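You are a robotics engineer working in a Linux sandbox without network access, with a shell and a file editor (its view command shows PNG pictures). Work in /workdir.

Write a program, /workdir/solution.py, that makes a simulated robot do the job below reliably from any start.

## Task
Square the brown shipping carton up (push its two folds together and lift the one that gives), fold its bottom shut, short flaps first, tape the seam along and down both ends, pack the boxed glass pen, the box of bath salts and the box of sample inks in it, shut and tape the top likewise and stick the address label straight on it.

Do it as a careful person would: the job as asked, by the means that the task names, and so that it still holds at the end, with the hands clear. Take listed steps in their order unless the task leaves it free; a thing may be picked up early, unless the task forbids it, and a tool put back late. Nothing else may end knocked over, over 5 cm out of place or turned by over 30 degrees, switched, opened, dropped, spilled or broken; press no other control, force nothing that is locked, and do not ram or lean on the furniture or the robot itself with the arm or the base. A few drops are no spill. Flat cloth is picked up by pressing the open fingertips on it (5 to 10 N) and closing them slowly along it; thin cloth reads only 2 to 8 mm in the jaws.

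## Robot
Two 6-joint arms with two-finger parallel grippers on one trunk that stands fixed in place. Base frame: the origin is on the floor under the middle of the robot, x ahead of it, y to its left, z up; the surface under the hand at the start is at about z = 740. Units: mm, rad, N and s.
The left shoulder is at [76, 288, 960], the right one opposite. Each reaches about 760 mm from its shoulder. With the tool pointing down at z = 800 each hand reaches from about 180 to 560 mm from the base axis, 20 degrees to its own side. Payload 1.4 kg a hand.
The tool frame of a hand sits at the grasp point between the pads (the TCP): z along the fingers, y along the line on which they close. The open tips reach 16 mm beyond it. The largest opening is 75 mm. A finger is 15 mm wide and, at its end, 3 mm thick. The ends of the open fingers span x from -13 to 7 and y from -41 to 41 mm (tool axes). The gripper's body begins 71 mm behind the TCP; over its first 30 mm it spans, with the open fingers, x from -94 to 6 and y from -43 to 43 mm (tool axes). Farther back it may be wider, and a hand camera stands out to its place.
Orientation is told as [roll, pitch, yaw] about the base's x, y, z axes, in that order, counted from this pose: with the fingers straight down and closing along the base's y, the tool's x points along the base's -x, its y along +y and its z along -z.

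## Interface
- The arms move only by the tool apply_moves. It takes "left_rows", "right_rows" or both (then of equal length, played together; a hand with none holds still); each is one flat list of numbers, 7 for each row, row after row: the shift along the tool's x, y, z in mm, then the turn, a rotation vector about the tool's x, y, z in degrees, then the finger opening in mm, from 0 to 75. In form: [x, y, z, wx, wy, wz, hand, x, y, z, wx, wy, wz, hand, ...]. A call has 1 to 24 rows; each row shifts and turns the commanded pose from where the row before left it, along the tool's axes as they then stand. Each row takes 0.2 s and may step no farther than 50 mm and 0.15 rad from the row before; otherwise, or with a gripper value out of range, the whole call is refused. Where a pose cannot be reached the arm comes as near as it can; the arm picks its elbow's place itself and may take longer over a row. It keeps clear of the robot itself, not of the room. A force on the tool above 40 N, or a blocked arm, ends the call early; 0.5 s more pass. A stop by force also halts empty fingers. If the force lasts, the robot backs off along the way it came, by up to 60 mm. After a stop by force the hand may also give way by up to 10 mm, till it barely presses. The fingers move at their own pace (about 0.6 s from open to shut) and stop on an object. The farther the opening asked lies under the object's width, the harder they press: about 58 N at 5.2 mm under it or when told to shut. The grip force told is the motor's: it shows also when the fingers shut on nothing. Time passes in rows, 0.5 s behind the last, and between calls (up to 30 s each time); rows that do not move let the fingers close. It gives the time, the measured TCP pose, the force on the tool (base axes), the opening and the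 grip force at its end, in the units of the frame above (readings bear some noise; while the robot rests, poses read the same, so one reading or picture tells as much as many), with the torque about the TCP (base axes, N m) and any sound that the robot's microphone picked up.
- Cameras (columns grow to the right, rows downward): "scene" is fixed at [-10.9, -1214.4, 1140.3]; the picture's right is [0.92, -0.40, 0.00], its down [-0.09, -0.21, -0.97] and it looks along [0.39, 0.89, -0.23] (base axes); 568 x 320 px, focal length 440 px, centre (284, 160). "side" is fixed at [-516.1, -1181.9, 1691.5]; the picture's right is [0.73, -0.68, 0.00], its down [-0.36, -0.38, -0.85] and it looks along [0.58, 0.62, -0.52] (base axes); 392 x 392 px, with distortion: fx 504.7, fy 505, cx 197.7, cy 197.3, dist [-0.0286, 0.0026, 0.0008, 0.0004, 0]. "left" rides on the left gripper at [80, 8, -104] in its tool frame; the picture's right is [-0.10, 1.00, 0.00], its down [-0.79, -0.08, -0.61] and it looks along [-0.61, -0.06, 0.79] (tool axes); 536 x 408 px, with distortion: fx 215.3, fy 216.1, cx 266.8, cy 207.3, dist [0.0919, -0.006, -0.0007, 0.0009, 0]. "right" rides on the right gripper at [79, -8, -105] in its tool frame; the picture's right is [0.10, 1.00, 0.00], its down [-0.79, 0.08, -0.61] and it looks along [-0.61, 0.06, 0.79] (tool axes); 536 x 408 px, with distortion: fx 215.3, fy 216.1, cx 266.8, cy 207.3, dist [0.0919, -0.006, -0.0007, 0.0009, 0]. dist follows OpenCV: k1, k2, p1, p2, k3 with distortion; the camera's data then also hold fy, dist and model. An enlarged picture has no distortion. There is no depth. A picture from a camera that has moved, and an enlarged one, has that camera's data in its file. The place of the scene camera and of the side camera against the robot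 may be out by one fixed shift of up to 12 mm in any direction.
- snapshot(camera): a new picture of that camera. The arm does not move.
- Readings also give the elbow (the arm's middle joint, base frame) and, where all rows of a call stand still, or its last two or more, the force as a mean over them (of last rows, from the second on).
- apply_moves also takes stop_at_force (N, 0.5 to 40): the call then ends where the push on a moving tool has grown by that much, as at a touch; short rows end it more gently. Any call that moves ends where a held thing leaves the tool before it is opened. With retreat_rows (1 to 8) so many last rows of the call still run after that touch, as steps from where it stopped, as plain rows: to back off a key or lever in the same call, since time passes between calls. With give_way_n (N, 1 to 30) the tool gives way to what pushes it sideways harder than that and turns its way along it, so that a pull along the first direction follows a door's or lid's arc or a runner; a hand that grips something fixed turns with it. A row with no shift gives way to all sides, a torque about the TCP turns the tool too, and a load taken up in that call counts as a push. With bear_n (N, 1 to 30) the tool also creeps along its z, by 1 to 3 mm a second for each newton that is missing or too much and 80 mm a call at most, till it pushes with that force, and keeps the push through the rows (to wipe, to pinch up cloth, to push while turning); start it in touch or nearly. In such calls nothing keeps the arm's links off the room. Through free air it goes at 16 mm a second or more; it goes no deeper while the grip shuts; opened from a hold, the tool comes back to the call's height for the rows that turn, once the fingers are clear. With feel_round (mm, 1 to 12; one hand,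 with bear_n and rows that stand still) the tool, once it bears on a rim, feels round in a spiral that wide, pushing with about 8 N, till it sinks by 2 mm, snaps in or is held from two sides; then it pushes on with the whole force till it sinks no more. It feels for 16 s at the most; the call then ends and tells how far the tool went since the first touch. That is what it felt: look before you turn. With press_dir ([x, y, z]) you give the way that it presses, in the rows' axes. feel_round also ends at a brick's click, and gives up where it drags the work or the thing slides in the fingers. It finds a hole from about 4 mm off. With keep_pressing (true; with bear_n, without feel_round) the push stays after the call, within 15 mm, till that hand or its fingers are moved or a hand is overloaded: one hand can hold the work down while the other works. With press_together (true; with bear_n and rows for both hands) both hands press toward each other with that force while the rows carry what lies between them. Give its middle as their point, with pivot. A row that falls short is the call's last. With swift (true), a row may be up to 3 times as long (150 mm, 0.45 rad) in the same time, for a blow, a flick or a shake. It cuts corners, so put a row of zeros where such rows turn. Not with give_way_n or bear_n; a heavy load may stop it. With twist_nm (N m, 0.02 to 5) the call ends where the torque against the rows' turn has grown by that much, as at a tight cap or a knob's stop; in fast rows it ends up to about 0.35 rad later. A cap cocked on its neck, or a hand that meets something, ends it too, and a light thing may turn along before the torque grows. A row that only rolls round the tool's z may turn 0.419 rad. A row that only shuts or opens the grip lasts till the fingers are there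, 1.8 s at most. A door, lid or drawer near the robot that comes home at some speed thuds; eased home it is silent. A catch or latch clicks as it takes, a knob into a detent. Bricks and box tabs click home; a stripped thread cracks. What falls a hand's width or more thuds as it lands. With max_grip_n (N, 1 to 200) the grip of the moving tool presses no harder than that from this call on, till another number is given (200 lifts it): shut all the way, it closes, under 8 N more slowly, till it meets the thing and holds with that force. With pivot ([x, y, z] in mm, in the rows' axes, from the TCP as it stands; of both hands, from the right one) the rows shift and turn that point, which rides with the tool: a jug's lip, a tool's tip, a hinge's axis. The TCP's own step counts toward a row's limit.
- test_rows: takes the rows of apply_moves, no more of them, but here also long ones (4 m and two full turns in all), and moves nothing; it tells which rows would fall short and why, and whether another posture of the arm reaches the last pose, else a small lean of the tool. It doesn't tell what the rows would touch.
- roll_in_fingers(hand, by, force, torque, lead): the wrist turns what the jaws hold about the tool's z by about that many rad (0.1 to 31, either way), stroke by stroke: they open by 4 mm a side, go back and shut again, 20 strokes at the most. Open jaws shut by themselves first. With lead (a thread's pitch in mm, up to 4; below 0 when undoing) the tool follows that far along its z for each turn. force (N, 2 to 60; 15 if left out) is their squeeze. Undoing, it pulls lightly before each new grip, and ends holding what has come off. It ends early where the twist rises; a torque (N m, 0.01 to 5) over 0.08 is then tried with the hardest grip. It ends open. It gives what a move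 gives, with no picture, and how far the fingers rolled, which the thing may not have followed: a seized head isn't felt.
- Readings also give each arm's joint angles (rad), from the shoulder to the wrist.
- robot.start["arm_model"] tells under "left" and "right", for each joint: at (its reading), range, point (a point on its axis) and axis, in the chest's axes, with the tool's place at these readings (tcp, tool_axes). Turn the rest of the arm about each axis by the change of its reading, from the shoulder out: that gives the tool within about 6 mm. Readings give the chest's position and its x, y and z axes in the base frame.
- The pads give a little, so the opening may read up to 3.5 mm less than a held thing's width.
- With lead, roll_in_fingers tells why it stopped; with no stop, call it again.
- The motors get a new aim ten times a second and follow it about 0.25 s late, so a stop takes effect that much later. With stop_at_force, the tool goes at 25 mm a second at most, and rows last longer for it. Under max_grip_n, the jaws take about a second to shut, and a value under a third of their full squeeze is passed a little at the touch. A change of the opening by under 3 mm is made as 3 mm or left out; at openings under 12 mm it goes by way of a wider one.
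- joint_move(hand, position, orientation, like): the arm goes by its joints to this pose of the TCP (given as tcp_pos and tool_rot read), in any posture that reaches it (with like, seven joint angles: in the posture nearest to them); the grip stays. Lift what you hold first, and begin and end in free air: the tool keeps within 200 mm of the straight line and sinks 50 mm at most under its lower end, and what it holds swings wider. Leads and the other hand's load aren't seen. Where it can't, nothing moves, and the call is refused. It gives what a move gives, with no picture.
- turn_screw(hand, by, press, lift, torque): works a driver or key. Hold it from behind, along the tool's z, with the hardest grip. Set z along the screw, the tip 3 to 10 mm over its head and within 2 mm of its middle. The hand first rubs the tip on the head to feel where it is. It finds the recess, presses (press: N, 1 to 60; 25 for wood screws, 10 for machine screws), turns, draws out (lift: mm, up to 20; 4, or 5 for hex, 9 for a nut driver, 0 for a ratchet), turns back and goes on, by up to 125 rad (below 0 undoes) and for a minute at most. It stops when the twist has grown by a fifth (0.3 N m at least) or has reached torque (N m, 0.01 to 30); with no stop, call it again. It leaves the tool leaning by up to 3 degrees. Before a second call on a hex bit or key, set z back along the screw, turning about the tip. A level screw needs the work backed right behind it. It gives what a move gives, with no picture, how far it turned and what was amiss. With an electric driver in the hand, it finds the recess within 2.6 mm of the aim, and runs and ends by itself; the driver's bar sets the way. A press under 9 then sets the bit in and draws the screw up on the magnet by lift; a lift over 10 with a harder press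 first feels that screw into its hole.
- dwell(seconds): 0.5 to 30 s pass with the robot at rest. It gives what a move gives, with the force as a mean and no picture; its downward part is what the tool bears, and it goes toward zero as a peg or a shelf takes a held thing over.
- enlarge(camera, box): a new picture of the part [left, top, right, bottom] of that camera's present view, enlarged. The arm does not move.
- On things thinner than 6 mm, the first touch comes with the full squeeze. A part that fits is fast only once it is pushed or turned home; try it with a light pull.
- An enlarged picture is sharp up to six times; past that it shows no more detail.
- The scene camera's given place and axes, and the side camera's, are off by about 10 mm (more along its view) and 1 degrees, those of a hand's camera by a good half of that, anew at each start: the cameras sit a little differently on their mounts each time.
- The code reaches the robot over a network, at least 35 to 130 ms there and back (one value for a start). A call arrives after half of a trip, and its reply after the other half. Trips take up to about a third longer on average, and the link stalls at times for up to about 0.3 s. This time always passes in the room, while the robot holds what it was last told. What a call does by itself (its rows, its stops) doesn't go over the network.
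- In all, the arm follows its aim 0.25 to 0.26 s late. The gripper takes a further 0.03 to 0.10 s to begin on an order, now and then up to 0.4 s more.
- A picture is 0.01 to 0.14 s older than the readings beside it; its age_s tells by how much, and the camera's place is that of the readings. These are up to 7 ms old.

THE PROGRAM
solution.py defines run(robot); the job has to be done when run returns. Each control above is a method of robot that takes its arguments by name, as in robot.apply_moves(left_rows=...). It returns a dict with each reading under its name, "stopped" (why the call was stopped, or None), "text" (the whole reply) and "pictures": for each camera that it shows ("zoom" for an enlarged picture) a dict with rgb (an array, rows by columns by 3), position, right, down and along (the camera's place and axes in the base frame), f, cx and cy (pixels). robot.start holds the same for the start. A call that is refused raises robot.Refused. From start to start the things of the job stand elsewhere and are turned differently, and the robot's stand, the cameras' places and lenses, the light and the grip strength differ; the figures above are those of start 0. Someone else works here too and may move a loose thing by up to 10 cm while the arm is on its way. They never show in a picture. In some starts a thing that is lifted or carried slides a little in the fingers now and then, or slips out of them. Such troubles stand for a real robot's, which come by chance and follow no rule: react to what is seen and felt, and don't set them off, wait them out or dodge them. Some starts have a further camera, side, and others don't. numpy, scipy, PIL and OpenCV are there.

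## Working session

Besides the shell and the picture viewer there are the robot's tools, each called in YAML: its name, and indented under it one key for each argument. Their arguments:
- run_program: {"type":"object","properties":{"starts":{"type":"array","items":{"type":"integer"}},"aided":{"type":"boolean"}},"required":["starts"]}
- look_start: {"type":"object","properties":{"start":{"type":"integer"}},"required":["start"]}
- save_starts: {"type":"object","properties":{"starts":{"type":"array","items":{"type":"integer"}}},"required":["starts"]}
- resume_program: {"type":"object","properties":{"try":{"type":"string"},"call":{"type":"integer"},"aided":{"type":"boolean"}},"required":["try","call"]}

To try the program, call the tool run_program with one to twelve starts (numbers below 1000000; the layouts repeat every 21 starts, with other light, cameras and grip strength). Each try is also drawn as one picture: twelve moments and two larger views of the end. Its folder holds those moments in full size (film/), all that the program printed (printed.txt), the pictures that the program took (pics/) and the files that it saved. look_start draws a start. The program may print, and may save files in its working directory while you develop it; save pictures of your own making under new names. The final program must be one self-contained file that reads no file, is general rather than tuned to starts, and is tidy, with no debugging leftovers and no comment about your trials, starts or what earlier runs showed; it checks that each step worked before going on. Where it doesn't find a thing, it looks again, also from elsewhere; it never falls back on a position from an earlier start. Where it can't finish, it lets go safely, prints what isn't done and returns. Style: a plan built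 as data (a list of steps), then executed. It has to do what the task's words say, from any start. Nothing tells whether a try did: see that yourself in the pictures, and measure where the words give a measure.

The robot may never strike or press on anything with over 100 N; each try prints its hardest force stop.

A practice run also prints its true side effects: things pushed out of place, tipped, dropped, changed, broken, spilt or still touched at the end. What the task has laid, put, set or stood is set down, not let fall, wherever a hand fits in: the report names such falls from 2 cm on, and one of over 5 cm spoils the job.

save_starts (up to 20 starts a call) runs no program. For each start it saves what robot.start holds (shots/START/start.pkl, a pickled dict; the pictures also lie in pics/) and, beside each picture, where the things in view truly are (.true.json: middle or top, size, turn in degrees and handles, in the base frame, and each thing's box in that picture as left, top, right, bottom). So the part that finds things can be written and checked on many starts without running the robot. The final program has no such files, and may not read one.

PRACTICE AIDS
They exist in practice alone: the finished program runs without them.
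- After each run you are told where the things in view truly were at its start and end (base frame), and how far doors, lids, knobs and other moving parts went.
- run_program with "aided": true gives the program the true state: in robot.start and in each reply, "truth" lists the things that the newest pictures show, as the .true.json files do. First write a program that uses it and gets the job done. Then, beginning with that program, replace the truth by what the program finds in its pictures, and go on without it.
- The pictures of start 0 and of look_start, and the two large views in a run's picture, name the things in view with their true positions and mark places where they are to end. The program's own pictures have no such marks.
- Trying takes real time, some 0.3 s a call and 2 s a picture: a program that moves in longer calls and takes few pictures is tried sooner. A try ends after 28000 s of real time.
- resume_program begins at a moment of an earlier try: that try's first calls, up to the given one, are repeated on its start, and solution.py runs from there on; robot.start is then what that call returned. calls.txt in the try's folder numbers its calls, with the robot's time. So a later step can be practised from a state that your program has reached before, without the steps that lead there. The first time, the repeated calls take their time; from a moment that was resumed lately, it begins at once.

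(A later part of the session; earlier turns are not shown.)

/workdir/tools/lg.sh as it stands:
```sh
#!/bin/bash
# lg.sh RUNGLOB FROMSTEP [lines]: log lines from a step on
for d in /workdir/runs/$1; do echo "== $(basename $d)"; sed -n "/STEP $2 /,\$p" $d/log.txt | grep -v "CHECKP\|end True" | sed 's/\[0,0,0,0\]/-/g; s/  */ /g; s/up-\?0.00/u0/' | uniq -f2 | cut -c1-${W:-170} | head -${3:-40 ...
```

run_program:
  starts: [99,124,107,122,105,112]
  aided: true

```text
start 99: the program ran to its end; ended at 1931 s after 1090 calls; force stops 0; side effects: none; picture: runs/101_start99/film.png
truly, at the start (base frame, mm): boxed glass pen middle [266.0, 76.0, 756.0], turned 81.0 degrees; brown shipping carton inside top [258.0, -253.0, 818.0], turned -77.0 degrees; box of bath salts middle [388.0, 132.0, 760.0], turned -91.0 degrees; box of sample inks middle [385.0, -26.0, 762.0], turned -3.0 degrees; address label middle [492.0, 17.0, 815.0], turned -91.0 degrees; brown shipping carton front bottom flap middle [215.0, -264.0, 742.0], turned to 0.0 degrees (shut 90.0, open 0.0); brown shipping carton left wall middle [297.0, -203.0, 748.0], turned to 2.0 degrees (shut 90.0, open 0.0); brown shipping carton left bottom flap middle [210.0, -224.0, 748.0], turned to 0.0 degrees (shut 90.0, open 0.0); brown shipping carton back wall middle [342.0, -388.0, 751.0], turned to 178.0 degrees (shut 90.0, open 0.0); brown shipping carton back bottom flap middle [250.0, -409.0, 751.0], turned to 0.0 degrees (shut 90.0, open 0.0); brown shipping carton front top flap middle [398.0, -220.0, 742.0], turned to 0.0 degrees (shut 90.0, open 0.0); brown shipping carton left top flap middle [385.0, -182.0, 748.0], turned to 0.0 degrees (shut 90.0, open 0.0); brown shipping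 carton back top flap middle [433.0, -366.0, 751.0], turned to 0.0 degrees (shut 90.0, open 0.0); label feeder middle [518.0, 17.0, 777.0], turned -91.0 degrees
truly, at the end (base frame, mm): brown shipping carton middle [462.0, -142.0, 797.0], turned -50.0 degrees; boxed glass pen middle [435.0, -160.0, 764.0], turned -50.0 degrees; brown shipping carton inside top [403.0, -192.0, 748.0], turned -50.0 degrees; box of bath salts middle [390.0, -206.0, 767.0], turned 129.0 degrees; box of sample inks middle [388.0, -206.0, 810.0], turned 40.0 degrees; address label middle [377.0, -207.0, 855.0], turned -140.0 degrees; brown shipping carton back top flap middle [373.0, -216.0, 853.0], turned to 90.3 degrees (shut 90.0, open 0.0); brown shipping carton back wall middle [344.0, -240.0, 797.0], turned to 89.5 degrees (shut 90.0, open 0.0); brown shipping carton right top flap middle [454.0, -251.0, 849.0], turned to 90.2 degrees (shut 90.0, open 0.0); brown shipping carton right wall middle [478.0, -281.0, 797.0], turned to 90.5 degrees (shut 90.0, open 0.0); brown shipping carton left top flap middle [352.0, -132.0, 849.0], turned to 90.0 degrees (shut 90.0, open 0.0); brown shipping carton front top flap middle [433.0, -167.0, 853.0], turned to 90.2 degrees (shut 90.0, open 0.0); brown shipping carton back bottom flap middle [373.0, -216.0, 742.0], turned to 90.0 degrees (shut 90.0, open 0.0); brown shipping carton left wall middle [327.0, -102.0, 797.0], turned to 90.5 degrees (shut 90.0, open 0.0); brown shipping carton left bottom flap middle [352.0, -132.0, 745.0], turned to 89.7 degrees (shut 90.0, open 0.0); brown shipping carton front bottom flap middle [433.0, -167.0, 742.0], turned to 90.0 degrees (shut 90.0, open 0.0)
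truly, parts that move: brown shipping carton front bottom flap turns from 90 (shut) to 0 (open) degrees: 0 at the start, 0 to 90.3 on the way, 90 at the end; brown shipping carton left wall turns from 90 (shut) to 0 (open) degrees: 2 at the start, 2 to 135 on the way, 90.5 at the end; brown shipping carton left bottom flap turns from 90 (shut) to 0 (open) degrees: 0 at the start, 0 to 143.3 on the way, 89.7 at the end; brown shipping carton back wall turns from 90 (shut) to 0 (open) degrees: 178 at the start, 45 to 178 on the way, 89.5 at the end; brown shipping carton back bottom flap turns from 90 (shut) to 0 (open) degrees: 0 at the start, 0 to 90.3 on the way, 90 at the end; brown shipping carton front top flap turns from 90 (shut) to 0 (open) degrees: 0 at the start, -0.7 to 90.3 on the way, 90.2 at the end; brown shipping carton left top flap turns from 90 (shut) to 0 (open) degrees: 0 at the start, 0 to 146.6 on the way, 90 at the end; brown shipping carton back top flap turns from 90 (shut) to 0 (open) degrees: 0 at the start, 0 to 90.3 on the way, 90.3 at the end
square the carton: the fingertips have slipped off the carton
fold the long flaps of the bottom: the left arm cannot follow its way
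Done.

start 124: the program ran to its end; ended at 1818 s after 1072 calls; force stops 0; side effects: none; picture: runs/101_start124/film.png
truly, at the start (base frame, mm): brown shipping carton middle [402.0, -219.0, 742.0], turned -105.0 degrees; boxed glass pen middle [249.0, 150.0, 756.0], turned -78.0 degrees; brown shipping carton inside top [354.0, -206.0, 818.0], turned -105.0 degrees; box of bath salts middle [404.0, 171.0, 760.0], turned 9.0 degrees; box of sample inks middle [353.0, -24.0, 762.0], turned -8.0 degrees; address label middle [500.0, 20.0, 815.0], turned -90.0 degrees; brown shipping carton front bottom flap middle [311.0, -194.0, 742.0], turned to 0.0 degrees (shut 90.0, open 0.0); brown shipping carton left bottom flap middle [326.0, -157.0, 748.0], turned to 0.0 degrees (shut 90.0, open 0.0); brown shipping carton left wall middle [412.0, -180.0, 748.0], turned to 2.0 degrees (shut 90.0, open 0.0); brown shipping carton back bottom flap middle [271.0, -339.0, 751.0], turned to 0.0 degrees (shut 90.0, open 0.0); brown shipping carton back wall middle [362.0, -364.0, 751.0], turned to 178.0 degrees (shut 90.0, open 0.0); brown shipping carton left top flap middle [499.0, -204.0, 748.0], turned to 0.0 degrees (shut 90.0, open 0.0); brown shipping carton front top flap middle [492.0, -244.0, 742.0], turned to 0.0 degrees (shut 90.0, open 0.0); brown shipping carton back top flap middle [452.0, -389.0, 751.0], turned to 0.0 degrees (shut 90.0, open 0.0); label feeder middle [526.0, 20.0, 777.0], turned -90.0 degrees
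truly, at the end (base frame, mm): brown shipping carton middle [477.0, -135.0, 797.0], turned -49.0 degrees; boxed glass pen middle [453.0, -156.0, 764.0], turned 130.0 degrees; brown shipping carton inside top [419.0, -185.0, 748.0], turned -49.0 degrees; box of bath salts middle [408.0, -198.0, 767.0], turned 130.0 degrees; box of sample inks middle [404.0, -199.0, 810.0], turned -140.0 degrees; address label middle [392.0, -204.0, 855.0], turned -141.0 degrees; brown shipping carton back top flap middle [389.0, -211.0, 853.0], turned to 90.2 degrees (shut 90.0, open 0.0); brown shipping carton back wall middle [361.0, -236.0, 797.0], turned to 90.2 degrees (shut 90.0, open 0.0); brown shipping carton right top flap middle [470.0, -245.0, 849.0], turned to 89.9 degrees (shut 90.0, open 0.0); brown shipping carton left top flap middle [367.0, -126.0, 849.0], turned to 89.9 degrees (shut 90.0, open 0.0); brown shipping carton right wall middle [495.0, -274.0, 797.0], turned to 89.8 degrees (shut 90.0, open 0.0); brown shipping carton front top flap middle [448.0, -160.0, 853.0], turned to 90.2 degrees (shut 90.0, open 0.0); brown shipping carton back bottom flap middle [389.0, -211.0, 742.0], turned to 90.0 degrees (shut 90.0, open 0.0); brown shipping carton left wall middle [342.0, -97.0, 797.0], turned to 89.8 degrees (shut 90.0, open 0.0); red tape gun middle [390.0, -641.0, 769.0], turned 10.0 degrees; brown shipping carton left bottom flap middle [367.0, -126.0, 745.0], turned to 89.7 degrees (shut 90.0, open 0.0)
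truly, parts that move: brown shipping carton front bottom flap turns from 90 (shut) to 0 (open) degrees: 0 at the start, 0 to 90.3 on the way, 90 at the end; brown shipping carton left bottom flap turns from 90 (shut) to 0 (open) degrees: 0 at the start, 0 to 145.6 on the way, 89.7 at the end; brown shipping carton left wall turns from 90 (shut) to 0 (open) degrees: 2 at the start, 2 to 135 on the way, 89.8 at the end; brown shipping carton back bottom flap turns from 90 (shut) to 0 (open) degrees: 0 at the start, 0 to 90.3 on the way, 90 at the end; brown shipping carton back wall turns from 90 (shut) to 0 (open) degrees: 178 at the start, 45 to 178 on the way, 90.2 at the end; brown shipping carton left top flap turns from 90 (shut) to 0 (open) degrees: 0 at the start, 0 to 147.1 on the way, 89.9 at the end; brown shipping carton front top flap turns from 90 (shut) to 0 (open) degrees: 0 at the start, -0.4 to 90.3 on the way, 90.2 at the end; brown shipping carton back top flap turns from 90 (shut) to 0 (open) degrees: 0 at the start, -1.1 to 90.3 on the way, 90.2 at the end
Done.

start 107: the program ran to its end; ended at 1439 s after 891 calls; force stops 0; side effects: none; picture: runs/101_start107/film.png
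truly, at the start (base frame, mm): brown shipping carton middle [435.0, -143.0, 742.0], turned -103.0 degrees; boxed glass pen middle [244.0, 52.0, 756.0], turned -89.0 degrees; brown shipping carton inside top [387.0, -132.0, 818.0], turned -103.0 degrees; box of bath salts middle [368.0, 183.0, 760.0], turned 29.0 degrees; box of sample inks middle [393.0, 74.0, 762.0], turned -153.0 degrees; address label middle [499.0, 68.0, 815.0], turned -99.0 degrees; brown shipping carton back bottom flap middle [311.0, -269.0, 751.0], turned to 0.0 degrees (shut 90.0, open 0.0); brown shipping carton front bottom flap middle [344.0, -123.0, 742.0], turned to 0.0 degrees (shut 90.0, open 0.0); brown shipping carton back wall middle [403.0, -289.0, 751.0], turned to 178.0 degrees (shut 90.0, open 0.0); brown shipping carton left bottom flap middle [356.0, -85.0, 748.0], turned to 0.0 degrees (shut 90.0, open 0.0); brown shipping carton right bottom flap middle [306.0, -309.0, 744.0], turned to -0.0 degrees (shut 90.0, open 0.0); brown shipping carton left wall middle [444.0, -104.0, 748.0], turned to 2.0 degrees (shut 90.0, open 0.0); brown shipping carton right wall middle [394.0, -329.0, 744.0], turned to 2.0 degrees (shut 90.0, open 0.0); brown shipping carton back top flap middle [494.0, -310.0, 751.0], turned to 0.0 degrees (shut 90.0, open 0.0); brown shipping carton front top flap middle [527.0, -163.0, 742.0], turned to 0.0 degrees (shut 90.0, open 0.0); brown shipping carton left top flap middle [532.0, -123.0, 748.0], turned to 0.0 degrees (shut 90.0, open 0.0)
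truly, at the end (base frame, mm): brown shipping carton middle [506.0, -173.0, 797.0], turned -86.0 degrees; boxed glass pen middle [479.0, -172.0, 764.0], turned -87.0 degrees; brown shipping carton inside top [429.0, -179.0, 748.0], turned -86.0 degrees; box of bath salts middle [413.0, -180.0, 767.0], turned 94.0 degrees; box of sample inks middle [409.0, -184.0, 810.0], turned -176.0 degrees; address label middle [499.0, 68.0, 815.0], turned -99.0 degrees; brown shipping carton left top flap middle [421.0, -63.0, 887.0], turned to 1.5 degrees (shut 90.0, open 0.0); brown shipping carton front top flap middle [503.0, -173.0, 891.0], turned to 4.3 degrees (shut 90.0, open 0.0); brown shipping carton back top flap middle [352.0, -183.0, 891.0], turned to 0.1 degrees (shut 90.0, open 0.0); brown shipping carton right top flap middle [437.0, -294.0, 887.0], turned to 1.3 degrees (shut 90.0, open 0.0); brown shipping carton left wall middle [421.0, -62.0, 797.0], turned to 90.1 degrees (shut 90.0, open 0.0); brown shipping carton back wall middle [352.0, -183.0, 797.0], turned to 89.9 degrees (shut 90.0, open 0.0); brown shipping carton right wall middle [437.0, -295.0, 797.0], turned to 90.1 degrees (shut 90.0, open 0.0); brown shipping carton left bottom flap middle [423.0, -100.0, 745.0], turned to 89.7 degrees (shut 90.0, open 0.0); brown shipping carton front bottom flap middle [467.0, -176.0, 742.0], turned to 90.0 degrees (shut 90.0, open 0.0); brown shipping carton back bottom flap middle [390.0, -181.0, 742.0], turned to 90.0 degrees (shut 90.0, open 0.0)
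truly, parts that move: brown shipping carton back bottom flap turns from 90 (shut) to 0 (open) degrees: 0 at the start, 0 to 90.3 on the way, 90 at the end; brown shipping carton front bottom flap turns from 90 (shut) to 0 (open) degrees: 0 at the start, 0 to 90.5 on the way, 90 at the end; brown shipping carton back wall turns from 90 (shut) to 0 (open) degrees: 178 at the start, 45 to 178 on the way, 89.9 at the end; brown shipping carton left bottom flap turns from 90 (shut) to 0 (open) degrees: 0 at the start, 0 to 142.4 on the way, 89.7 at the end; brown shipping carton right bottom flap turns from 90 (shut) to 0 (open) degrees: -0 at the start, -0 to 154.7 on the way, 89.7 at the end; brown shipping carton left wall turns from 90 (shut) to 0 (open) degrees: 2 at the start, 2 to 135 on the way, 90.1 at the end; brown shipping carton right wall turns from 90 (shut) to 0 (open) degrees: 2 at the start, 2 to 135 on the way, 90.1 at the end; brown shipping carton back top flap turns from 90 (shut) to 0 (open) degrees: 0 at the start, -6.6 to 0.5 on the way, 0.1 at the end
pack the bath salts: a hand has lost what it held
pack the inks: a hand has lost what it held
stopped after step 17

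start 122: the program ran to its end; ended at 1881 s after 1091 calls; force stops 0; side effects: none; picture: runs/101_start122/film.png
truly, at the start (base frame, mm): brown shipping carton middle [412.0, -225.0, 742.0], turned -85.0 degrees; boxed glass pen middle [305.0, 75.0, 756.0], turned -91.0 degrees; brown shipping carton inside top [362.0, -229.0, 818.0], turned -85.0 degrees; box of bath salts middle [408.0, 25.0, 760.0], turned -70.0 degrees; box of sample inks middle [555.0, 118.0, 762.0], turned -104.0 degrees; address label middle [586.0, -68.0, 815.0], turned -67.0 degrees; brown shipping carton left bottom flap middle [319.0, -193.0, 748.0], turned to 0.0 degrees (shut 90.0, open 0.0); brown shipping carton front bottom flap middle [318.0, -233.0, 742.0], turned to 0.0 degrees (shut 90.0, open 0.0); brown shipping carton left wall middle [408.0, -185.0, 748.0], turned to 2.0 degrees (shut 90.0, open 0.0); brown shipping carton back bottom flap middle [331.0, -383.0, 751.0], turned to 0.0 degrees (shut 90.0, open 0.0); brown shipping carton back wall middle [425.0, -374.0, 751.0], turned to 178.0 degrees (shut 90.0, open 0.0); brown shipping carton left top flap middle [498.0, -177.0, 748.0], turned to 0.0 degrees (shut 90.0, open 0.0); brown shipping carton right bottom flap middle [339.0, -422.0, 744.0], turned to -0.0 degrees (shut 90.0, open 0.0); brown shipping carton front top flap middle [505.0, -217.0, 742.0], turned to 0.0 degrees (shut 90.0, open 0.0); brown shipping carton right wall middle [428.0, -415.0, 744.0], turned to 2.0 degrees (shut 90.0, open 0.0); brown shipping carton back top flap middle [518.0, -366.0, 751.0], turned to 0.0 degrees (shut 90.0, open 0.0)
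truly, at the end (base frame, mm): brown shipping carton middle [387.0, -174.0, 797.0], turned -39.0 degrees; boxed glass pen middle [371.0, -199.0, 764.0], turned 142.0 degrees; brown shipping carton inside top [340.0, -234.0, 748.0], turned -39.0 degrees; box of bath salts middle [333.0, -249.0, 767.0], turned 142.0 degrees; box of sample inks middle [331.0, -248.0, 810.0], turned -128.0 degrees; address label middle [319.0, -258.0, 855.0], turned -129.0 degrees; brown shipping carton back top flap middle [317.0, -265.0, 853.0], turned to 90.2 degrees (shut 90.0, open 0.0); brown shipping carton right top flap middle [401.0, -283.0, 849.0], turned to 89.9 degrees (shut 90.0, open 0.0); brown shipping carton back wall middle [293.0, -295.0, 797.0], turned to 90.7 degrees (shut 90.0, open 0.0); brown shipping carton front top flap middle [364.0, -203.0, 853.0], turned to 90.2 degrees (shut 90.0, open 0.0); brown shipping carton left top flap middle [279.0, -185.0, 849.0], turned to 89.9 degrees (shut 90.0, open 0.0); brown shipping carton right wall middle [432.0, -307.0, 797.0], turned to 89.3 degrees (shut 90.0, open 0.0); brown shipping carton back bottom flap middle [317.0, -265.0, 742.0], turned to 90.0 degrees (shut 90.0, open 0.0); brown shipping carton left wall middle [249.0, -161.0, 797.0], turned to 89.3 degrees (shut 90.0, open 0.0); brown shipping carton left bottom flap middle [279.0, -185.0, 745.0], turned to 89.7 degrees (shut 90.0, open 0.0); brown shipping carton front bottom flap middle [364.0, -203.0, 742.0], turned to 90.0 degrees (shut 90.0, open 0.0)
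truly, parts that move: brown shipping carton left bottom flap turns from 90 (shut) to 0 (open) degrees: 0 at the start, -0.8 to 148.1 on the way, 89.7 at the end; brown shipping carton front bottom flap turns from 90 (shut) to 0 (open) degrees: 0 at the start, 0 to 90.3 on the way, 90 at the end; brown shipping carton left wall turns from 90 (shut) to 0 (open) degrees: 2 at the start, 2 to 135 on the way, 89.3 at the end; brown shipping carton back bottom flap turns from 90 (shut) to 0 (open) degrees: 0 at the start, -0.2 to 90.3 on the way, 90 at the end; brown shipping carton back wall turns from 90 (shut) to 0 (open) degrees: 178 at the start, 45 to 178 on the way, 90.7 at the end; brown shipping carton left top flap turns from 90 (shut) to 0 (open) degrees: 0 at the start, -0.1 to 146.8 on the way, 89.9 at the end; brown shipping carton right bottom flap turns from 90 (shut) to 0 (open) degrees: -0 at the start, -0 to 146.7 on the way, 89.7 at the end; brown shipping carton front top flap turns from 90 (shut) to 0 (open) degrees: 0 at the start, -0.7 to 90.3 on the way, 90.2 at the end
push the carton's folds together: the fingertips have slipped off the carton
put the tape gun back: a hand has lost what it held
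Done.

start 105: the program ran to its end; ended at 1680 s after 1044 calls; force stops 0; side effects: none; picture: runs/101_start105/film.png
truly, at the start (base frame, mm): brown shipping carton middle [401.0, -168.0, 742.0], turned -86.0 degrees; boxed glass pen middle [242.0, 63.0, 756.0], turned -83.0 degrees; brown shipping carton inside top [352.0, -172.0, 818.0], turned -86.0 degrees; box of bath salts middle [381.0, 147.0, 760.0], turned -46.0 degrees; box of sample inks middle [416.0, 22.0, 762.0], turned 27.0 degrees; address label middle [534.0, 62.0, 815.0], turned -78.0 degrees; brown shipping carton back bottom flap middle [319.0, -325.0, 751.0], turned to 0.0 degrees (shut 90.0, open 0.0); brown shipping carton front bottom flap middle [308.0, -175.0, 742.0], turned to 0.0 degrees (shut 90.0, open 0.0); brown shipping carton left bottom flap middle [308.0, -135.0, 748.0], turned to 0.0 degrees (shut 90.0, open 0.0); brown shipping carton back wall middle [413.0, -317.0, 751.0], turned to 178.0 degrees (shut 90.0, open 0.0); brown shipping carton right bottom flap middle [326.0, -364.0, 744.0], turned to -0.0 degrees (shut 90.0, open 0.0); brown shipping carton left wall middle [398.0, -128.0, 748.0], turned to 2.0 degrees (shut 90.0, open 0.0); brown shipping carton right wall middle [416.0, -357.0, 744.0], turned to 2.0 degrees (shut 90.0, open 0.0); brown shipping carton back top flap middle [506.0, -310.0, 751.0], turned to 0.0 degrees (shut 90.0, open 0.0); brown shipping carton front top flap middle [495.0, -161.0, 742.0], turned to 0.0 degrees (shut 90.0, open 0.0); brown shipping carton left top flap middle [488.0, -121.0, 748.0], turned to 0.0 degrees (shut 90.0, open 0.0)
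truly, at the end (base frame, mm): brown shipping carton middle [454.0, -134.0, 797.0], turned -60.0 degrees; boxed glass pen middle [430.0, -148.0, 764.0], turned -62.0 degrees; brown shipping carton inside top [388.0, -173.0, 748.0], turned -60.0 degrees; box of bath salts middle [374.0, -186.0, 767.0], turned 120.0 degrees; box of sample inks middle [373.0, -187.0, 810.0], turned 29.0 degrees; address label middle [361.0, -191.0, 855.0], turned -151.0 degrees; brown shipping carton back top flap middle [358.0, -198.0, 853.0], turned to 90.3 degrees (shut 90.0, open 0.0); brown shipping carton right top flap middle [428.0, -245.0, 849.0], turned to 89.9 degrees (shut 90.0, open 0.0); brown shipping carton back wall middle [325.0, -218.0, 797.0], turned to 92.5 degrees (shut 90.0, open 0.0); brown shipping carton right wall middle [449.0, -277.0, 797.0], turned to 87.5 degrees (shut 90.0, open 0.0); brown shipping carton front top flap middle [421.0, -154.0, 853.0], turned to 90.2 degrees (shut 90.0, open 0.0); brown shipping carton left top flap middle [351.0, -108.0, 849.0], turned to 89.9 degrees (shut 90.0, open 0.0); brown shipping carton right bottom flap middle [428.0, -245.0, 745.0], turned to 89.7 degrees (shut 90.0, open 0.0); brown shipping carton back bottom flap middle [358.0, -198.0, 742.0], turned to 90.0 degrees (shut 90.0, open 0.0); red tape gun middle [396.0, -632.0, 769.0], turned 6.0 degrees; brown shipping carton left wall middle [330.0, -75.0, 797.0], turned to 87.5 degrees (shut 90.0, open 0.0)
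truly, parts that move: brown shipping carton back bottom flap turns from 90 (shut) to 0 (open) degrees: 0 at the start, 0 to 90.3 on the way, 90 at the end; brown shipping carton front bottom flap turns from 90 (shut) to 0 (open) degrees: 0 at the start, 0 to 90.3 on the way, 90 at the end; brown shipping carton left bottom flap turns from 90 (shut) to 0 (open) degrees: 0 at the start, 0 to 147.8 on the way, 89.7 at the end; brown shipping carton back wall turns from 90 (shut) to 0 (open) degrees: 178 at the start, 45 to 178 on the way, 92.5 at the end; brown shipping carton right bottom flap turns from 90 (shut) to 0 (open) degrees: -0 at the start, -0 to 145.9 on the way, 89.7 at the end; brown shipping carton left wall turns from 90 (shut) to 0 (open) degrees: 2 at the start, 2 to 135 on the way, 87.5 at the end; brown shipping carton right wall turns from 90 (shut) to 0 (open) degrees: 2 at the start, 2 to 135 on the way, 87.5 at the end; brown shipping carton back top flap turns from 90 (shut) to 0 (open) degrees: 0 at the start, -0.4 to 90.3 on the way, 90.3 at the end
tape the top: the hand has missed the tape gun
Done.

start 112: the program ran to its end; ended at 1661 s after 1006 calls; force stops 0; side effects: none; picture: runs/101_start112/film.png
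truly, at the start (base frame, mm): brown shipping carton middle [513.0, -252.0, 742.0], turned -68.0 degrees; boxed glass pen middle [379.0, 36.0, 756.0], turned -112.0 degrees; brown shipping carton inside top [467.0, -270.0, 818.0], turned -68.0 degrees; box of bath salts middle [510.0, -34.0, 760.0], turned 12.0 degrees; box of sample inks middle [633.0, 122.0, 762.0], turned 91.0 degrees; address label middle [616.0, -28.0, 815.0], turned -89.0 degrees; brown shipping carton left bottom flap middle [414.0, -249.0, 748.0], turned to 0.0 degrees (shut 90.0, open 0.0); brown shipping carton front bottom flap middle [426.0, -287.0, 742.0], turned to 0.0 degrees (shut 90.0, open 0.0); brown shipping carton left wall middle [498.0, -214.0, 748.0], turned to 2.0 degrees (shut 90.0, open 0.0); brown shipping carton back bottom flap middle [483.0, -426.0, 751.0], turned to 0.0 degrees (shut 90.0, open 0.0); brown shipping carton left top flap middle [581.0, -180.0, 748.0], turned to 0.0 degrees (shut 90.0, open 0.0); brown shipping carton front top flap middle [600.0, -216.0, 742.0], turned to 0.0 degrees (shut 90.0, open 0.0); brown shipping carton right bottom flap middle [502.0, -462.0, 744.0], turned to -0.0 degrees (shut 90.0, open 0.0); brown shipping carton back wall middle [570.0, -390.0, 751.0], turned to 178.0 degrees (shut 90.0, open 0.0); brown shipping carton right wall middle [585.0, -428.0, 744.0], turned to 2.0 degrees (shut 90.0, open 0.0); brown shipping carton back top flap middle [657.0, -355.0, 751.0], turned to 0.0 degrees (shut 90.0, open 0.0)
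truly, at the end (base frame, mm): brown shipping carton middle [506.0, -114.0, 797.0], turned -53.0 degrees; boxed glass pen middle [485.0, -132.0, 764.0], turned -54.0 degrees; brown shipping carton inside top [445.0, -161.0, 748.0], turned -53.0 degrees; box of bath salts middle [435.0, -171.0, 767.0], turned 127.0 degrees; box of sample inks middle [434.0, -172.0, 810.0], turned -143.0 degrees; address label middle [422.0, -182.0, 855.0], turned -142.0 degrees; brown shipping carton back top flap middle [419.0, -189.0, 853.0], turned to 90.3 degrees (shut 90.0, open 0.0); brown shipping carton back wall middle [388.0, -213.0, 797.0], turned to 92.6 degrees (shut 90.0, open 0.0); brown shipping carton right top flap middle [494.0, -227.0, 849.0], turned to 90.0 degrees (shut 90.0, open 0.0); brown shipping carton right wall middle [518.0, -256.0, 797.0], turned to 87.4 degrees (shut 90.0, open 0.0); brown shipping carton left top flap middle [401.0, -100.0, 848.0], turned to 91.1 degrees (shut 90.0, open 0.0); brown shipping carton front top flap middle [476.0, -137.0, 853.0], turned to 90.2 degrees (shut 90.0, open 0.0); brown shipping carton back bottom flap middle [419.0, -189.0, 742.0], turned to 90.0 degrees (shut 90.0, open 0.0); brown shipping carton left wall middle [376.0, -71.0, 797.0], turned to 87.4 degrees (shut 90.0, open 0.0); brown shipping carton left bottom flap middle [401.0, -100.0, 745.0], turned to 89.7 degrees (shut 90.0, open 0.0); brown shipping carton front bottom flap middle [476.0, -137.0, 742.0], turned to 90.0 degrees (shut 90.0, open 0.0)
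truly, parts that move: brown shipping carton left bottom flap turns from 90 (shut) to 0 (open) degrees: 0 at the start, 0 to 155.3 on the way, 89.7 at the end; brown shipping carton front bottom flap turns from 90 (shut) to 0 (open) degrees: 0 at the start, -1.7 to 90.4 on the way, 90 at the end; brown shipping carton left wall turns from 90 (shut) to 0 (open) degrees: 2 at the start, 2 to 135 on the way, 87.4 at the end; brown shipping carton back bottom flap turns from 90 (shut) to 0 (open) degrees: 0 at the start, -2 to 90.3 on the way, 90 at the end; brown shipping carton left top flap turns from 90 (shut) to 0 (open) degrees: 0 at the start, 0 to 150.5 on the way, 91.1 at the end; brown shipping carton front top flap turns from 90 (shut) to 0 (open) degrees: 0 at the start, -0.7 to 90.3 on the way, 90.2 at the end; brown shipping carton right bottom flap turns from 90 (shut) to 0 (open) degrees: -0 at the start, -0 to 146.4 on the way, 89.7 at the end; brown shipping carton back wall turns from 90 (shut) to 0 (open) degrees: 178 at the start, 45 to 178 on the way, 92.6 at the end
Done.
```

```bash
cd /workdir; grep -H "PRINT\|BAD\|AID\|IMPATIENT\|FAILED\|leant\|reach" runs/101_*/log.txt | cut -c6-230; W=200 tools/lg.sh 101_start107 17 70
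```

```text
101_start105/log.txt:118 230s   relook 1 inks [599.5 348.1] 0 err [12.2 -5.1 -1. ] -1.4 tilt 0 BAD
101_start105/log.txt:672 1156s   relook 1 inks [597.9 348.5] 0 err [10.6 -4.7 -2.8] -1.3 tilt 0 BAD
101_start105/log.txt:856 1399s PRINT tape the top: the hand has missed the tape gun @ tape>take
101_start105/log.txt:1044 1680s PRINT Done.
101_start107/log.txt:607 1077s PRINT pack the bath salts: a hand has lost what it held @ pack>move_goods>move>take>straight>play
101_start107/log.txt:712 1213s PRINT pack the inks: a hand has lost what it held @ pack>take>straight>play
101_start107/log.txt:891 1439s PRINT stopped after step 17 @ run>work
101_start112/log.txt:1006 1661s PRINT Done.
101_start122/log.txt:173 328s PRINT push the carton's folds together: the fingertips have slipped off the carton @ open_up>bend>bend
101_start122/log.txt:1050 1835s PRINT put the tape gun back: a hand has lost what it held @ return_gun>move>take>straight>play
101_start122/log.txt:1091 1881s PRINT Done.
101_start124/log.txt:1072 1818s PRINT Done.
101_start99/log.txt:209 425s PRINT square the carton: the fingertips have slipped off the carton @ square>bend>bend
101_start99/log.txt:220 439s   true [318.4, -242.8, 4.0] up-0.00 c60.3 [0,0,0,0] [0,0,0,0] BAD
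101_start99/log.txt:373 718s PRINT fold the long flaps of the bottom: the left arm cannot follow its way @ fold_long_flaps>fold>straight
101_start99/log.txt:1090 1931s PRINT Done.
== 101_start107
744 1252s STEP 17 fold the short flaps of the top
748 1257s seen [429.1, -178.4, 3.4] up1.00 c90.1 [90,90,90,90] [6,1,0,2] cpu1
748 1257s true [428.1, -178.7, 4.2] up1.00 c90.0 [90,90,90,90] [4,0,0,0] 
753 1268s . arrived l[-0.8 0.5 -0.7] r[ 0.5 -0.4 -0.3] | [428.1, -178.7, 4.2] up1.00 c90.0 [90,90,90,90] [4,0,0,0]
754 1269s . borne 0.0 [0.0, 0.0, 0.0] [0.0, 0.0, 0.0] l[-0.9 0.1 -2.6] r[ 1.1 -1.1 -1.2] | [428.1, -178.7, 4.2] up1.00 c90.0 [90,90,90,90] [4,1,0,1]
755 1270s . borne 0.4 [0.1, -2.5, -0.8] [-0.2, 2.6, -0.8] l[ 1.4 6.3 -7.8] r[ 1.3 -5.3 -2. ] | [428.1, -178.3, 4.2] up1.00 c90.0 [90,90,90,90] [4,2,0,2]
756 1271s . borne 0.9 [0.4, -6.1, -1.3] [-0.3, 5.8, -1.7] l[ 1. 13.9 -15. ] r[ 2.8 -11.2 -1.6] | [428.1, -178.3, 4.2] up1.00 c90.0 [90,90,90,90] [4,2,0,2]
757 1272s . borne 0.9 [0.5, -8.6, -0.5] [-0.4, 7.4, -1.9] l[ 1.6 13.1 -12.9] r[ 2.1 -11.4 -2.4] | [428.1, -178.3, 4.2] up1.00 c90.0 [90,90,90,90] [4,2,0,2]
758 1273s . borne 0.9 [0.7, -11.0, 0.1] [-0.5, 9.0, -2.0] l[ 1.3 12. -11.8] r[ 2.4 -10.6 -1.8] | [428.3, -178.9, 4.2] up1.00 c90.0 [90,90,90,90] [4,2,0,3]
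759 1274s . borne 0.9 [0.8, -13.2, 0.6] [-0.6, 10.6, -2.1] l[ 1.1 11.9 -12.6] r[ 2.5 -10. -1.8] | [428.4, -178.9, 4.3] up1.00 c90.0 [90,90,90,90] [4,2,0,3]
760 1275s . borne 1.4 [0.9, -15.4, -1.5] [-0.7, 12.2, -3.9] l[ 4.9 19.3 -13.5] r[ 2.8 -16.3 0.6] | [428.4, -178.9, 4.3] up1.00 c90.0 [90,90,90,90] [4,2,0,3]
761 1276s . borne 1.4 [0.9, -15.4, -1.5] [-0.9, 14.2, -4.3] l[ 5. 19.2 -12.5] r[ 2.2 -15.8 0.1] | [428.4, -178.9, 4.3] up1.00 c90.0 [90,90,90,90] [4,2,0,3]
762 1277s . borne 1.4 [0.9, -15.4, -1.5] [-0.9, 14.4, -3.9] l[ 5. 19.2 -12.5] r[ 2.5 -15.8 0.2] | [428.4, -178.9, 4.3] up1.00 c90.0 [90,90,90,90] [4,2,0,3]
763 1278s . borne 1.4 [0.9, -15.4, -1.5] [-0.9, 14.6, -3.4] l[ 5. 19.2 -12.5] r[ 2. -15. 0.2] | [428.4, -178.9, 4.3] up1.00 c90.0 [90,90,90,90] [4,2,0,3]
763 1278s . folded 1.3 l[ 5. 19.2 -12.5] r[ 2. -15. 0.2] | [428.4, -178.9, 4.3] up1.00 c90.0 [90,90,90,90] [4,2,0,3]
774 1291s seen [428.3, -178.6, 3.9] up1.00 c90.4 [90,90,90,90] [6,2,1,1] cpu1
774 1291s true [428.5, -178.5, 4.3] up1.00 c90.0 [90,90,90,90] [4,1,0,2] 
780 1303s . arrived l[ 0.4 -0.8 1.4] r[0. 0.1 0.4] | [428.4, -178.4, 4.3] up1.00 c90.0 [90,90,90,90] [4,1,0,2]
781 1304s . borne 0.0 [0.0, 0.0, 0.0] [0.0, 0.0, 0.0] l[-1. 0.2 0.6] r[0.9 0.9 0.9] | [428.4, -178.5, 4.4] up1.00 c90.0 [90,90,90,90] [4,2,0,2]
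782 1305s . borne 0.4 [0.2, -2.5, -0.8] [-0.2, 2.4, -0.8] l[ 0.8 7. -8.9] r[ 1.5 -6. 0.1] | [428.4, -178.6, 4.3] up1.00 c90.0 [90,90,90,90] [4,2,0,2]
783 1306s . borne 0.4 [0.3, -3.8, -0.3] [-0.2, 3.2, -0.9] l[ 0.5 6.6 -9.3] r[ 1.5 -5.7 -0.7] | [428.4, -178.6, 4.3] up1.00 c90.0 [90,90,90,90] [4,2,0,2]
784 1307s . borne 0.4 [0.3, -4.9, 0.3] [-0.3, 4.0, -1.0] l[ 0.7 6.4 -8.6] r[ 1.6 -4.9 -0.1] | [428.4, -178.6, 4.3] up1.00 c90.0 [90,90,90,90] [4,2,0,2]
785 1308s . borne 0.4 [0.4, -6.1, 0.8] [-0.3, 4.6, -1.1] l[ 0.5 6.2 -9. ] r[ 0.6 -4.6 -0.7] | [428.4, -178.6, 4.4] up1.00 c90.1 [90,90,90,90] [4,2,0,2]
786 1309s . borne 0.9 [0.7, -9.8, -0.1] [-0.5, 7.6, -2.3] l[ 2.2 11.7 -5.3] r[ 2.7 -12. 1. ] | [428.9, -179.7, 4.6] up1.00 c90.1 [90,90,90,90] [4,2,0,3]
787 1310s . borne 0.9 [0.8, -12.2, -0.3] [-0.6, 9.4, -2.8] l[ 2.1 11.4 -7. ] r[ 2.6 -11.1 0.9] | [428.9, -179.7, 4.6] up1.00 c90.1 [90,90,90,90] [4,2,0,3]
788 1311s . borne 0.9 [1.0, -14.4, -0.2] [-0.8, 11.1, -3.3] l[ 2.4 11.2 -8.1] r[ 2.4 -11.1 0.5] | [428.9, -179.7, 4.6] up1.00 c90.1 [90,90,90,90] [4,2,0,3]
789 1312s . borne 0.9 [1.0, -14.8, 0.4] [-0.9, 12.7, -3.7] l[ 2.6 11.2 -7.6] r[ 2.2 -10.3 0.8] | [428.9, -179.7, 4.6] up1.00 c90.1 [90,90,90,90] [4,2,0,3]
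790 1313s . borne 1.4 [1.1, -15.4, -1.6] [-0.9, 13.6, -5.8] l[ 2.5 18.5 -15.2] r[ 3.3 -17.2 2.1] | [428.9, -179.7, 4.6] up1.00 c90.1 [90,90,90,90] [4,2,0,3]
791 1314s . borne 1.4 [1.1, -15.4, -1.6] [-0.9, 13.7, -5.6] l[ 2.6 18.4 -14.9] r[ 2.9 -17.1 2.1] | [428.9, -179.7, 4.6] up1.00 c90.1 [90,90,90,90] [4,2,0,3]
792 1315s . borne 1.4 [1.1, -15.4, -1.6] [-0.9, 13.8, -5.3] l[ 2.6 18.4 -14.9] r[ 2.7 -17. 2. ] | [428.9, -179.7, 4.6] up1.00 c90.1 [90,90,90,90] [4,2,0,3]
793 1316s . borne 1.4 [1.1, -15.4, -1.6] [-1.0, 13.9, -5.1] l[ 2.6 18.4 -14.9] r[ 3.3 -16.4 2.5] | [428.9, -179.7, 4.6] up1.00 c90.1 [90,90,90,90] [4,2,0,3]
793 1316s . folded 1.3 l[ 2.6 18.4 -14.9] r[ 3.3 -16.4 2.5] | [428.9, -179.7, 4.6] up1.00 c90.1 [90,90,90,90] [4,2,0,3]
804 1329s seen [428.9, -177.8, 3.5] up1.00 c89.7 [90,90,90,90] [5,1,0,1] cpu1
804 1329s true [428.7, -179.1, 4.6] up1.00 c90.1 [90,90,90,90] [4,1,0,1] 
810 1341s . arrived l[ 0.4 -0.7 3.6] r[0.4 0.3 0.2] | [428.9, -179.1, 4.6] up1.00 c90.1 [90,90,90,90] [4,1,0,1]
811 1342s . borne 0.0 [0.0, 0.0, 0.0] [0.0, 0.0, 0.0] l[ 0.2 -0.7 0.2] r[ 2.3 -0.1 0.4] | [428.9, -178.9, 4.5] up1.00 c90.1 [90,90,90,90] [4,2,0,2]
812 1343s . borne 0.4 [0.1, -2.3, -0.8] [-0.2, 2.5, -0.8] l[-0.5 5.4 -6.9] r[ 2.1 -6.6 0.6] | [428.9, -179.1, 4.6] up1.00 c90.1 [90,90,90,90] [4,2,0,2]
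813 1344s . borne 0.4 [0.2, -3.3, -0.4] [-0.2, 3.4, -0.9] l[-0.6 5.3 -7.1] r[ 2.6 -6.4 -0.5] | [428.8, -179.0, 4.5] up1.00 c90.1 [90,90,90,90] [4,2,0,2]
814 1344s . borne 0.4 [0.3, -4.2, -0.1] [-0.3, 4.3, -1.0] l[ 0.2 5.2 -7.6] r[ 2. -6.1 -0.9] | [428.8, -179.0, 4.5] up1.00 c90.1 [90,90,90,90] [4,2,0,2]
815 1346s . borne 0.9 [0.5, -7.7, -0.8] [-0.5, 7.5, -2.3] l[ 0.1 12.5 -7.8] r[ 2.6 -11.8 -0.1] | [428.8, -179.0, 4.5] up1.00 c90.1 [90,90,90,90] [4,2,0,3]
816 1346s . borne 0.9 [0.6, -10.2, -0.8] [-0.6, 9.3, -2.7] l[-0.5 11.5 -8.4] r[ 2.7 -11. 0. ] | [428.8, -179.0, 4.5] up1.00 c90.1 [90,90,90,90] [4,2,0,3]
817 1348s . borne 0.9 [0.8, -12.4, -0.6] [-0.7, 10.9, -3.2] l[-0.3 11.2 -9.5] r[ 2.3 -10.6 0.2] | [428.9, -179.1, 4.6] up1.00 c90.1 [90,90,90,90] [4,2,0,3]
818 1348s . borne 0.9 [0.9, -14.5, -0.3] [-0.8, 12.4, -3.6] l[-0. 10.7 -8.3] r[ 2.4 -10.3 0.2] | [428.9, -179.1, 4.7] up1.00 c90.1 [90,90,90,90] [4,2,0,3]
819 1350s . borne 1.4 [0.9, -15.3, -1.8] [-0.8, 13.6, -5.8] l[ 1.1 18.7 -17. ] r[ 3.3 -17. 1.4] | [428.9, -179.1, 4.7] up1.00 c90.1 [90,90,90,90] [4,2,0,3]
820 1350s . borne 1.4 [0.9, -15.4, -1.6] [-0.8, 13.7, -5.4] l[ 1. 18.8 -16.9] r[ 2.8 -17.1 1.3] | [428.9, -179.1, 4.7] up1.00 c90.1 [90,90,90,90] [4,2,0,3]
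821 1352s . borne 1.4 [0.9, -15.4, -1.6] [-0.8, 13.9, -5.1] l[ 0.8 18.9 -17.2] r[ 3.3 -17.2 1.8] | [428.9, -179.1, 4.7] up1.00 c90.1 [90,90,90,90] [4,2,0,2]
822 1352s . borne 1.4 [0.9, -15.4, -1.6] [-0.9, 14.0, -4.8] l[ 0.1 18.2 -17.2] r[ 3.4 -17.3 1.7] | [428.9, -179.1, 4.7] up1.00 c90.1 [90,90,90,90] [4,2,0,2]
822 1352s . folded 1.3 l[ 0.1 18.2 -17.2] r[ 3.4 -17.3 1.7] | [428.9, -179.1, 4.7] up1.00 c90.1 [90,90,90,90] [4,2,0,2]
833 1366s seen [429.6, -178.5, 4.1] up1.00 c90.0 [90,90,90,90] [5,1,0,1] cpu1
833 1366s true [428.9, -178.9, 4.6] up1.00 c90.1 [90,90,90,90] [4,1,0,2] 
839 1378s . arrived l[-0.6 2. -0.2] r[0.2 0.2 0.2] | [428.9, -178.9, 4.6] up1.00 c90.1 [90,90,90,90] [4,1,0,2]
840 1379s . borne 0.0 [0.0, 0.0, 0.0] [0.0, 0.0, 0.0] l[-0.8 0.1 -2.1] r[1.9 0.3 0.2] | [428.9, -178.9, 4.6] up1.00 c90.1 [90,90,90,90] [4,2,0,2]
841 1380s . borne 0.4 [0.2, -2.5, -0.8] [-0.2, 2.4, -0.8] l[ -0.4 6.5 -10.7] r[ 2.8 -5.8 -0.1] | [428.9, -178.9, 4.6] up1.00 c90.1 [90,90,90,90] [4,2,0,2]
842 1381s . borne 0.4 [0.3, -3.6, -0.1] [-0.2, 3.2, -0.9] l[-0.1 6.1 -8. ] r[ 2.5 -5.7 -0.3] | [428.9, -178.9, 4.6] up1.00 c90.1 [90,90,90,90] [4,2,0,2]
843 1382s . borne 0.9 [0.5, -7.3, -0.7] [-0.5, 6.5, -2.0] l[ -0.1 12.9 -11.1] r[ 3.8 -11.9 -1.1] | [429.0, -179.1, 4.7] up1.00 c90.1 [90,90,90,90] [4,2,0,2]
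844 1383s . borne 0.9 [0.7, -9.7, -0.3] [-0.6, 8.2, -2.2] l[ -0.1 12.7 -11.2] r[ 3.5 -11.6 -0.7] | [429.0, -179.1, 4.7] up1.00 c90.1 [90,90,90,90] [4,2,0,3]
845 1384s . borne 0.9 [0.9, -12.1, 0.1] [-0.7, 9.9, -2.6] l[-0.1 11.5 -9.6] r[ 3.6 -10.9 -0.9] | [429.0, -179.1, 4.7] up1.00 c90.1 [90,90,90,90] [4,2,0,3]
846 1385s . borne 0.9 [1.0, -14.3, 0.4] [-0.8, 11.4, -2.9] l[ 0.6 11.4 -9.7] r[ 3.7 -10.2 -0.7] | [429.0, -179.1, 4.7] up1.00 c90.1 [90,90,90,90] [4,2,0,3]
847 1386s . borne 1.4 [1.1, -15.4, -1.6] [-0.9, 13.0, -5.0] l[ 3.9 18.9 -13.4] r[ 4. -16.7 1.9] | [429.0, -179.1, 4.7] up1.00 c90.1 [90,90,90,90] [4,2,0,3]
848 1387s . borne 1.4 [1.1, -15.4, -1.6] [-1.0, 13.9, -5.1] l[ 3.3 18.9 -14.6] r[ 3.9 -16. 1.8] | [429.0, -179.1, 4.7] up1.00 c90.1 [90,90,90,90] [4,2,0,3]
849 1388s . borne 1.4 [1.1, -15.4, -1.6] [-1.0, 14.0, -4.9] l[ 3.3 18.9 -14.6] r[ 3.9 -16. 1.8] | [429.0, -179.1, 4.7] up1.00 c90.1 [90,90,90,90] [4,2,0,3]
850 1389s . borne 1.4 [1.1, -15.4, -1.6] [-1.0, 14.0, -4.6] l[ 3.3 18.9 -14.6] r[ 3.9 -16. 1.8] | [429.0, -179.1, 4.7] up1.00 c90.1 [90,90,90,90] [4,2,0,3]
850 1389s . folded 1.3 l[ 3.3 18.9 -14.6] r[ 3.9 -16. 1.8] | [429.0, -179.1, 4.7] up1.00 c90.1 [90,90,90,90] [4,2,0,3]
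861 1401s seen [429.9, -177.6, 3.6] up1.00 c89.6 [90,90,90,90] [5,1,0,2] cpu1
861 1401s true [429.0, -179.1, 4.7] up1.00 c90.1 [90,90,90,90] [4,1,0,2] 
867 1413s . arrived l[-2.1 0. -2.3] r[-0.4 -0.2 -0.8] | [429.0, -179.1, 4.7] up1.00 c90.1 [90,90,90,90] [4,1,0,2]
868 1414s . borne 0.0 [0.0, 0.0, 0.0] [0.0, 0.0, 0.0] l[ 0.2 0.6 -3.8] r[ 1.7 -0.4 0.6] | [429.0, -179.0, 4.7] up1.00 c90.1 [90,90,90,90] [4,2,0,2]
869 1415s . borne 0.4 [0.2, -2.6, -0.7] [-0.2, 2.5, -0.8] l[-0.9 5.4 -7.1] r[ 1. -7. 0.] | [429.0, -179.0, 4.7] up1.00 c90.1 [90,90,90,90] [4,2,0,2]
870 1416s . borne 0.4 [0.2, -3.5, -0.4] [-0.2, 3.5, -0.9] l[-0.8 5.3 -8.7] r[ 1.6 -6.4 -0.3] | [429.0, -179.0, 4.7] up1.00 c90.1 [90,90,90,90] [4,2,0,2]
871 1417s . borne 0.4 [0.3, -4.4, 0.2] [-0.3, 4.4, -1.1] l[-0.7 5.2 -7.3] r[ 1.3 -6.3 -1.1] | [429.0, -179.0, 4.7] up1.00 c90.1 [90,90,90,90] [4,2,0,2]
```

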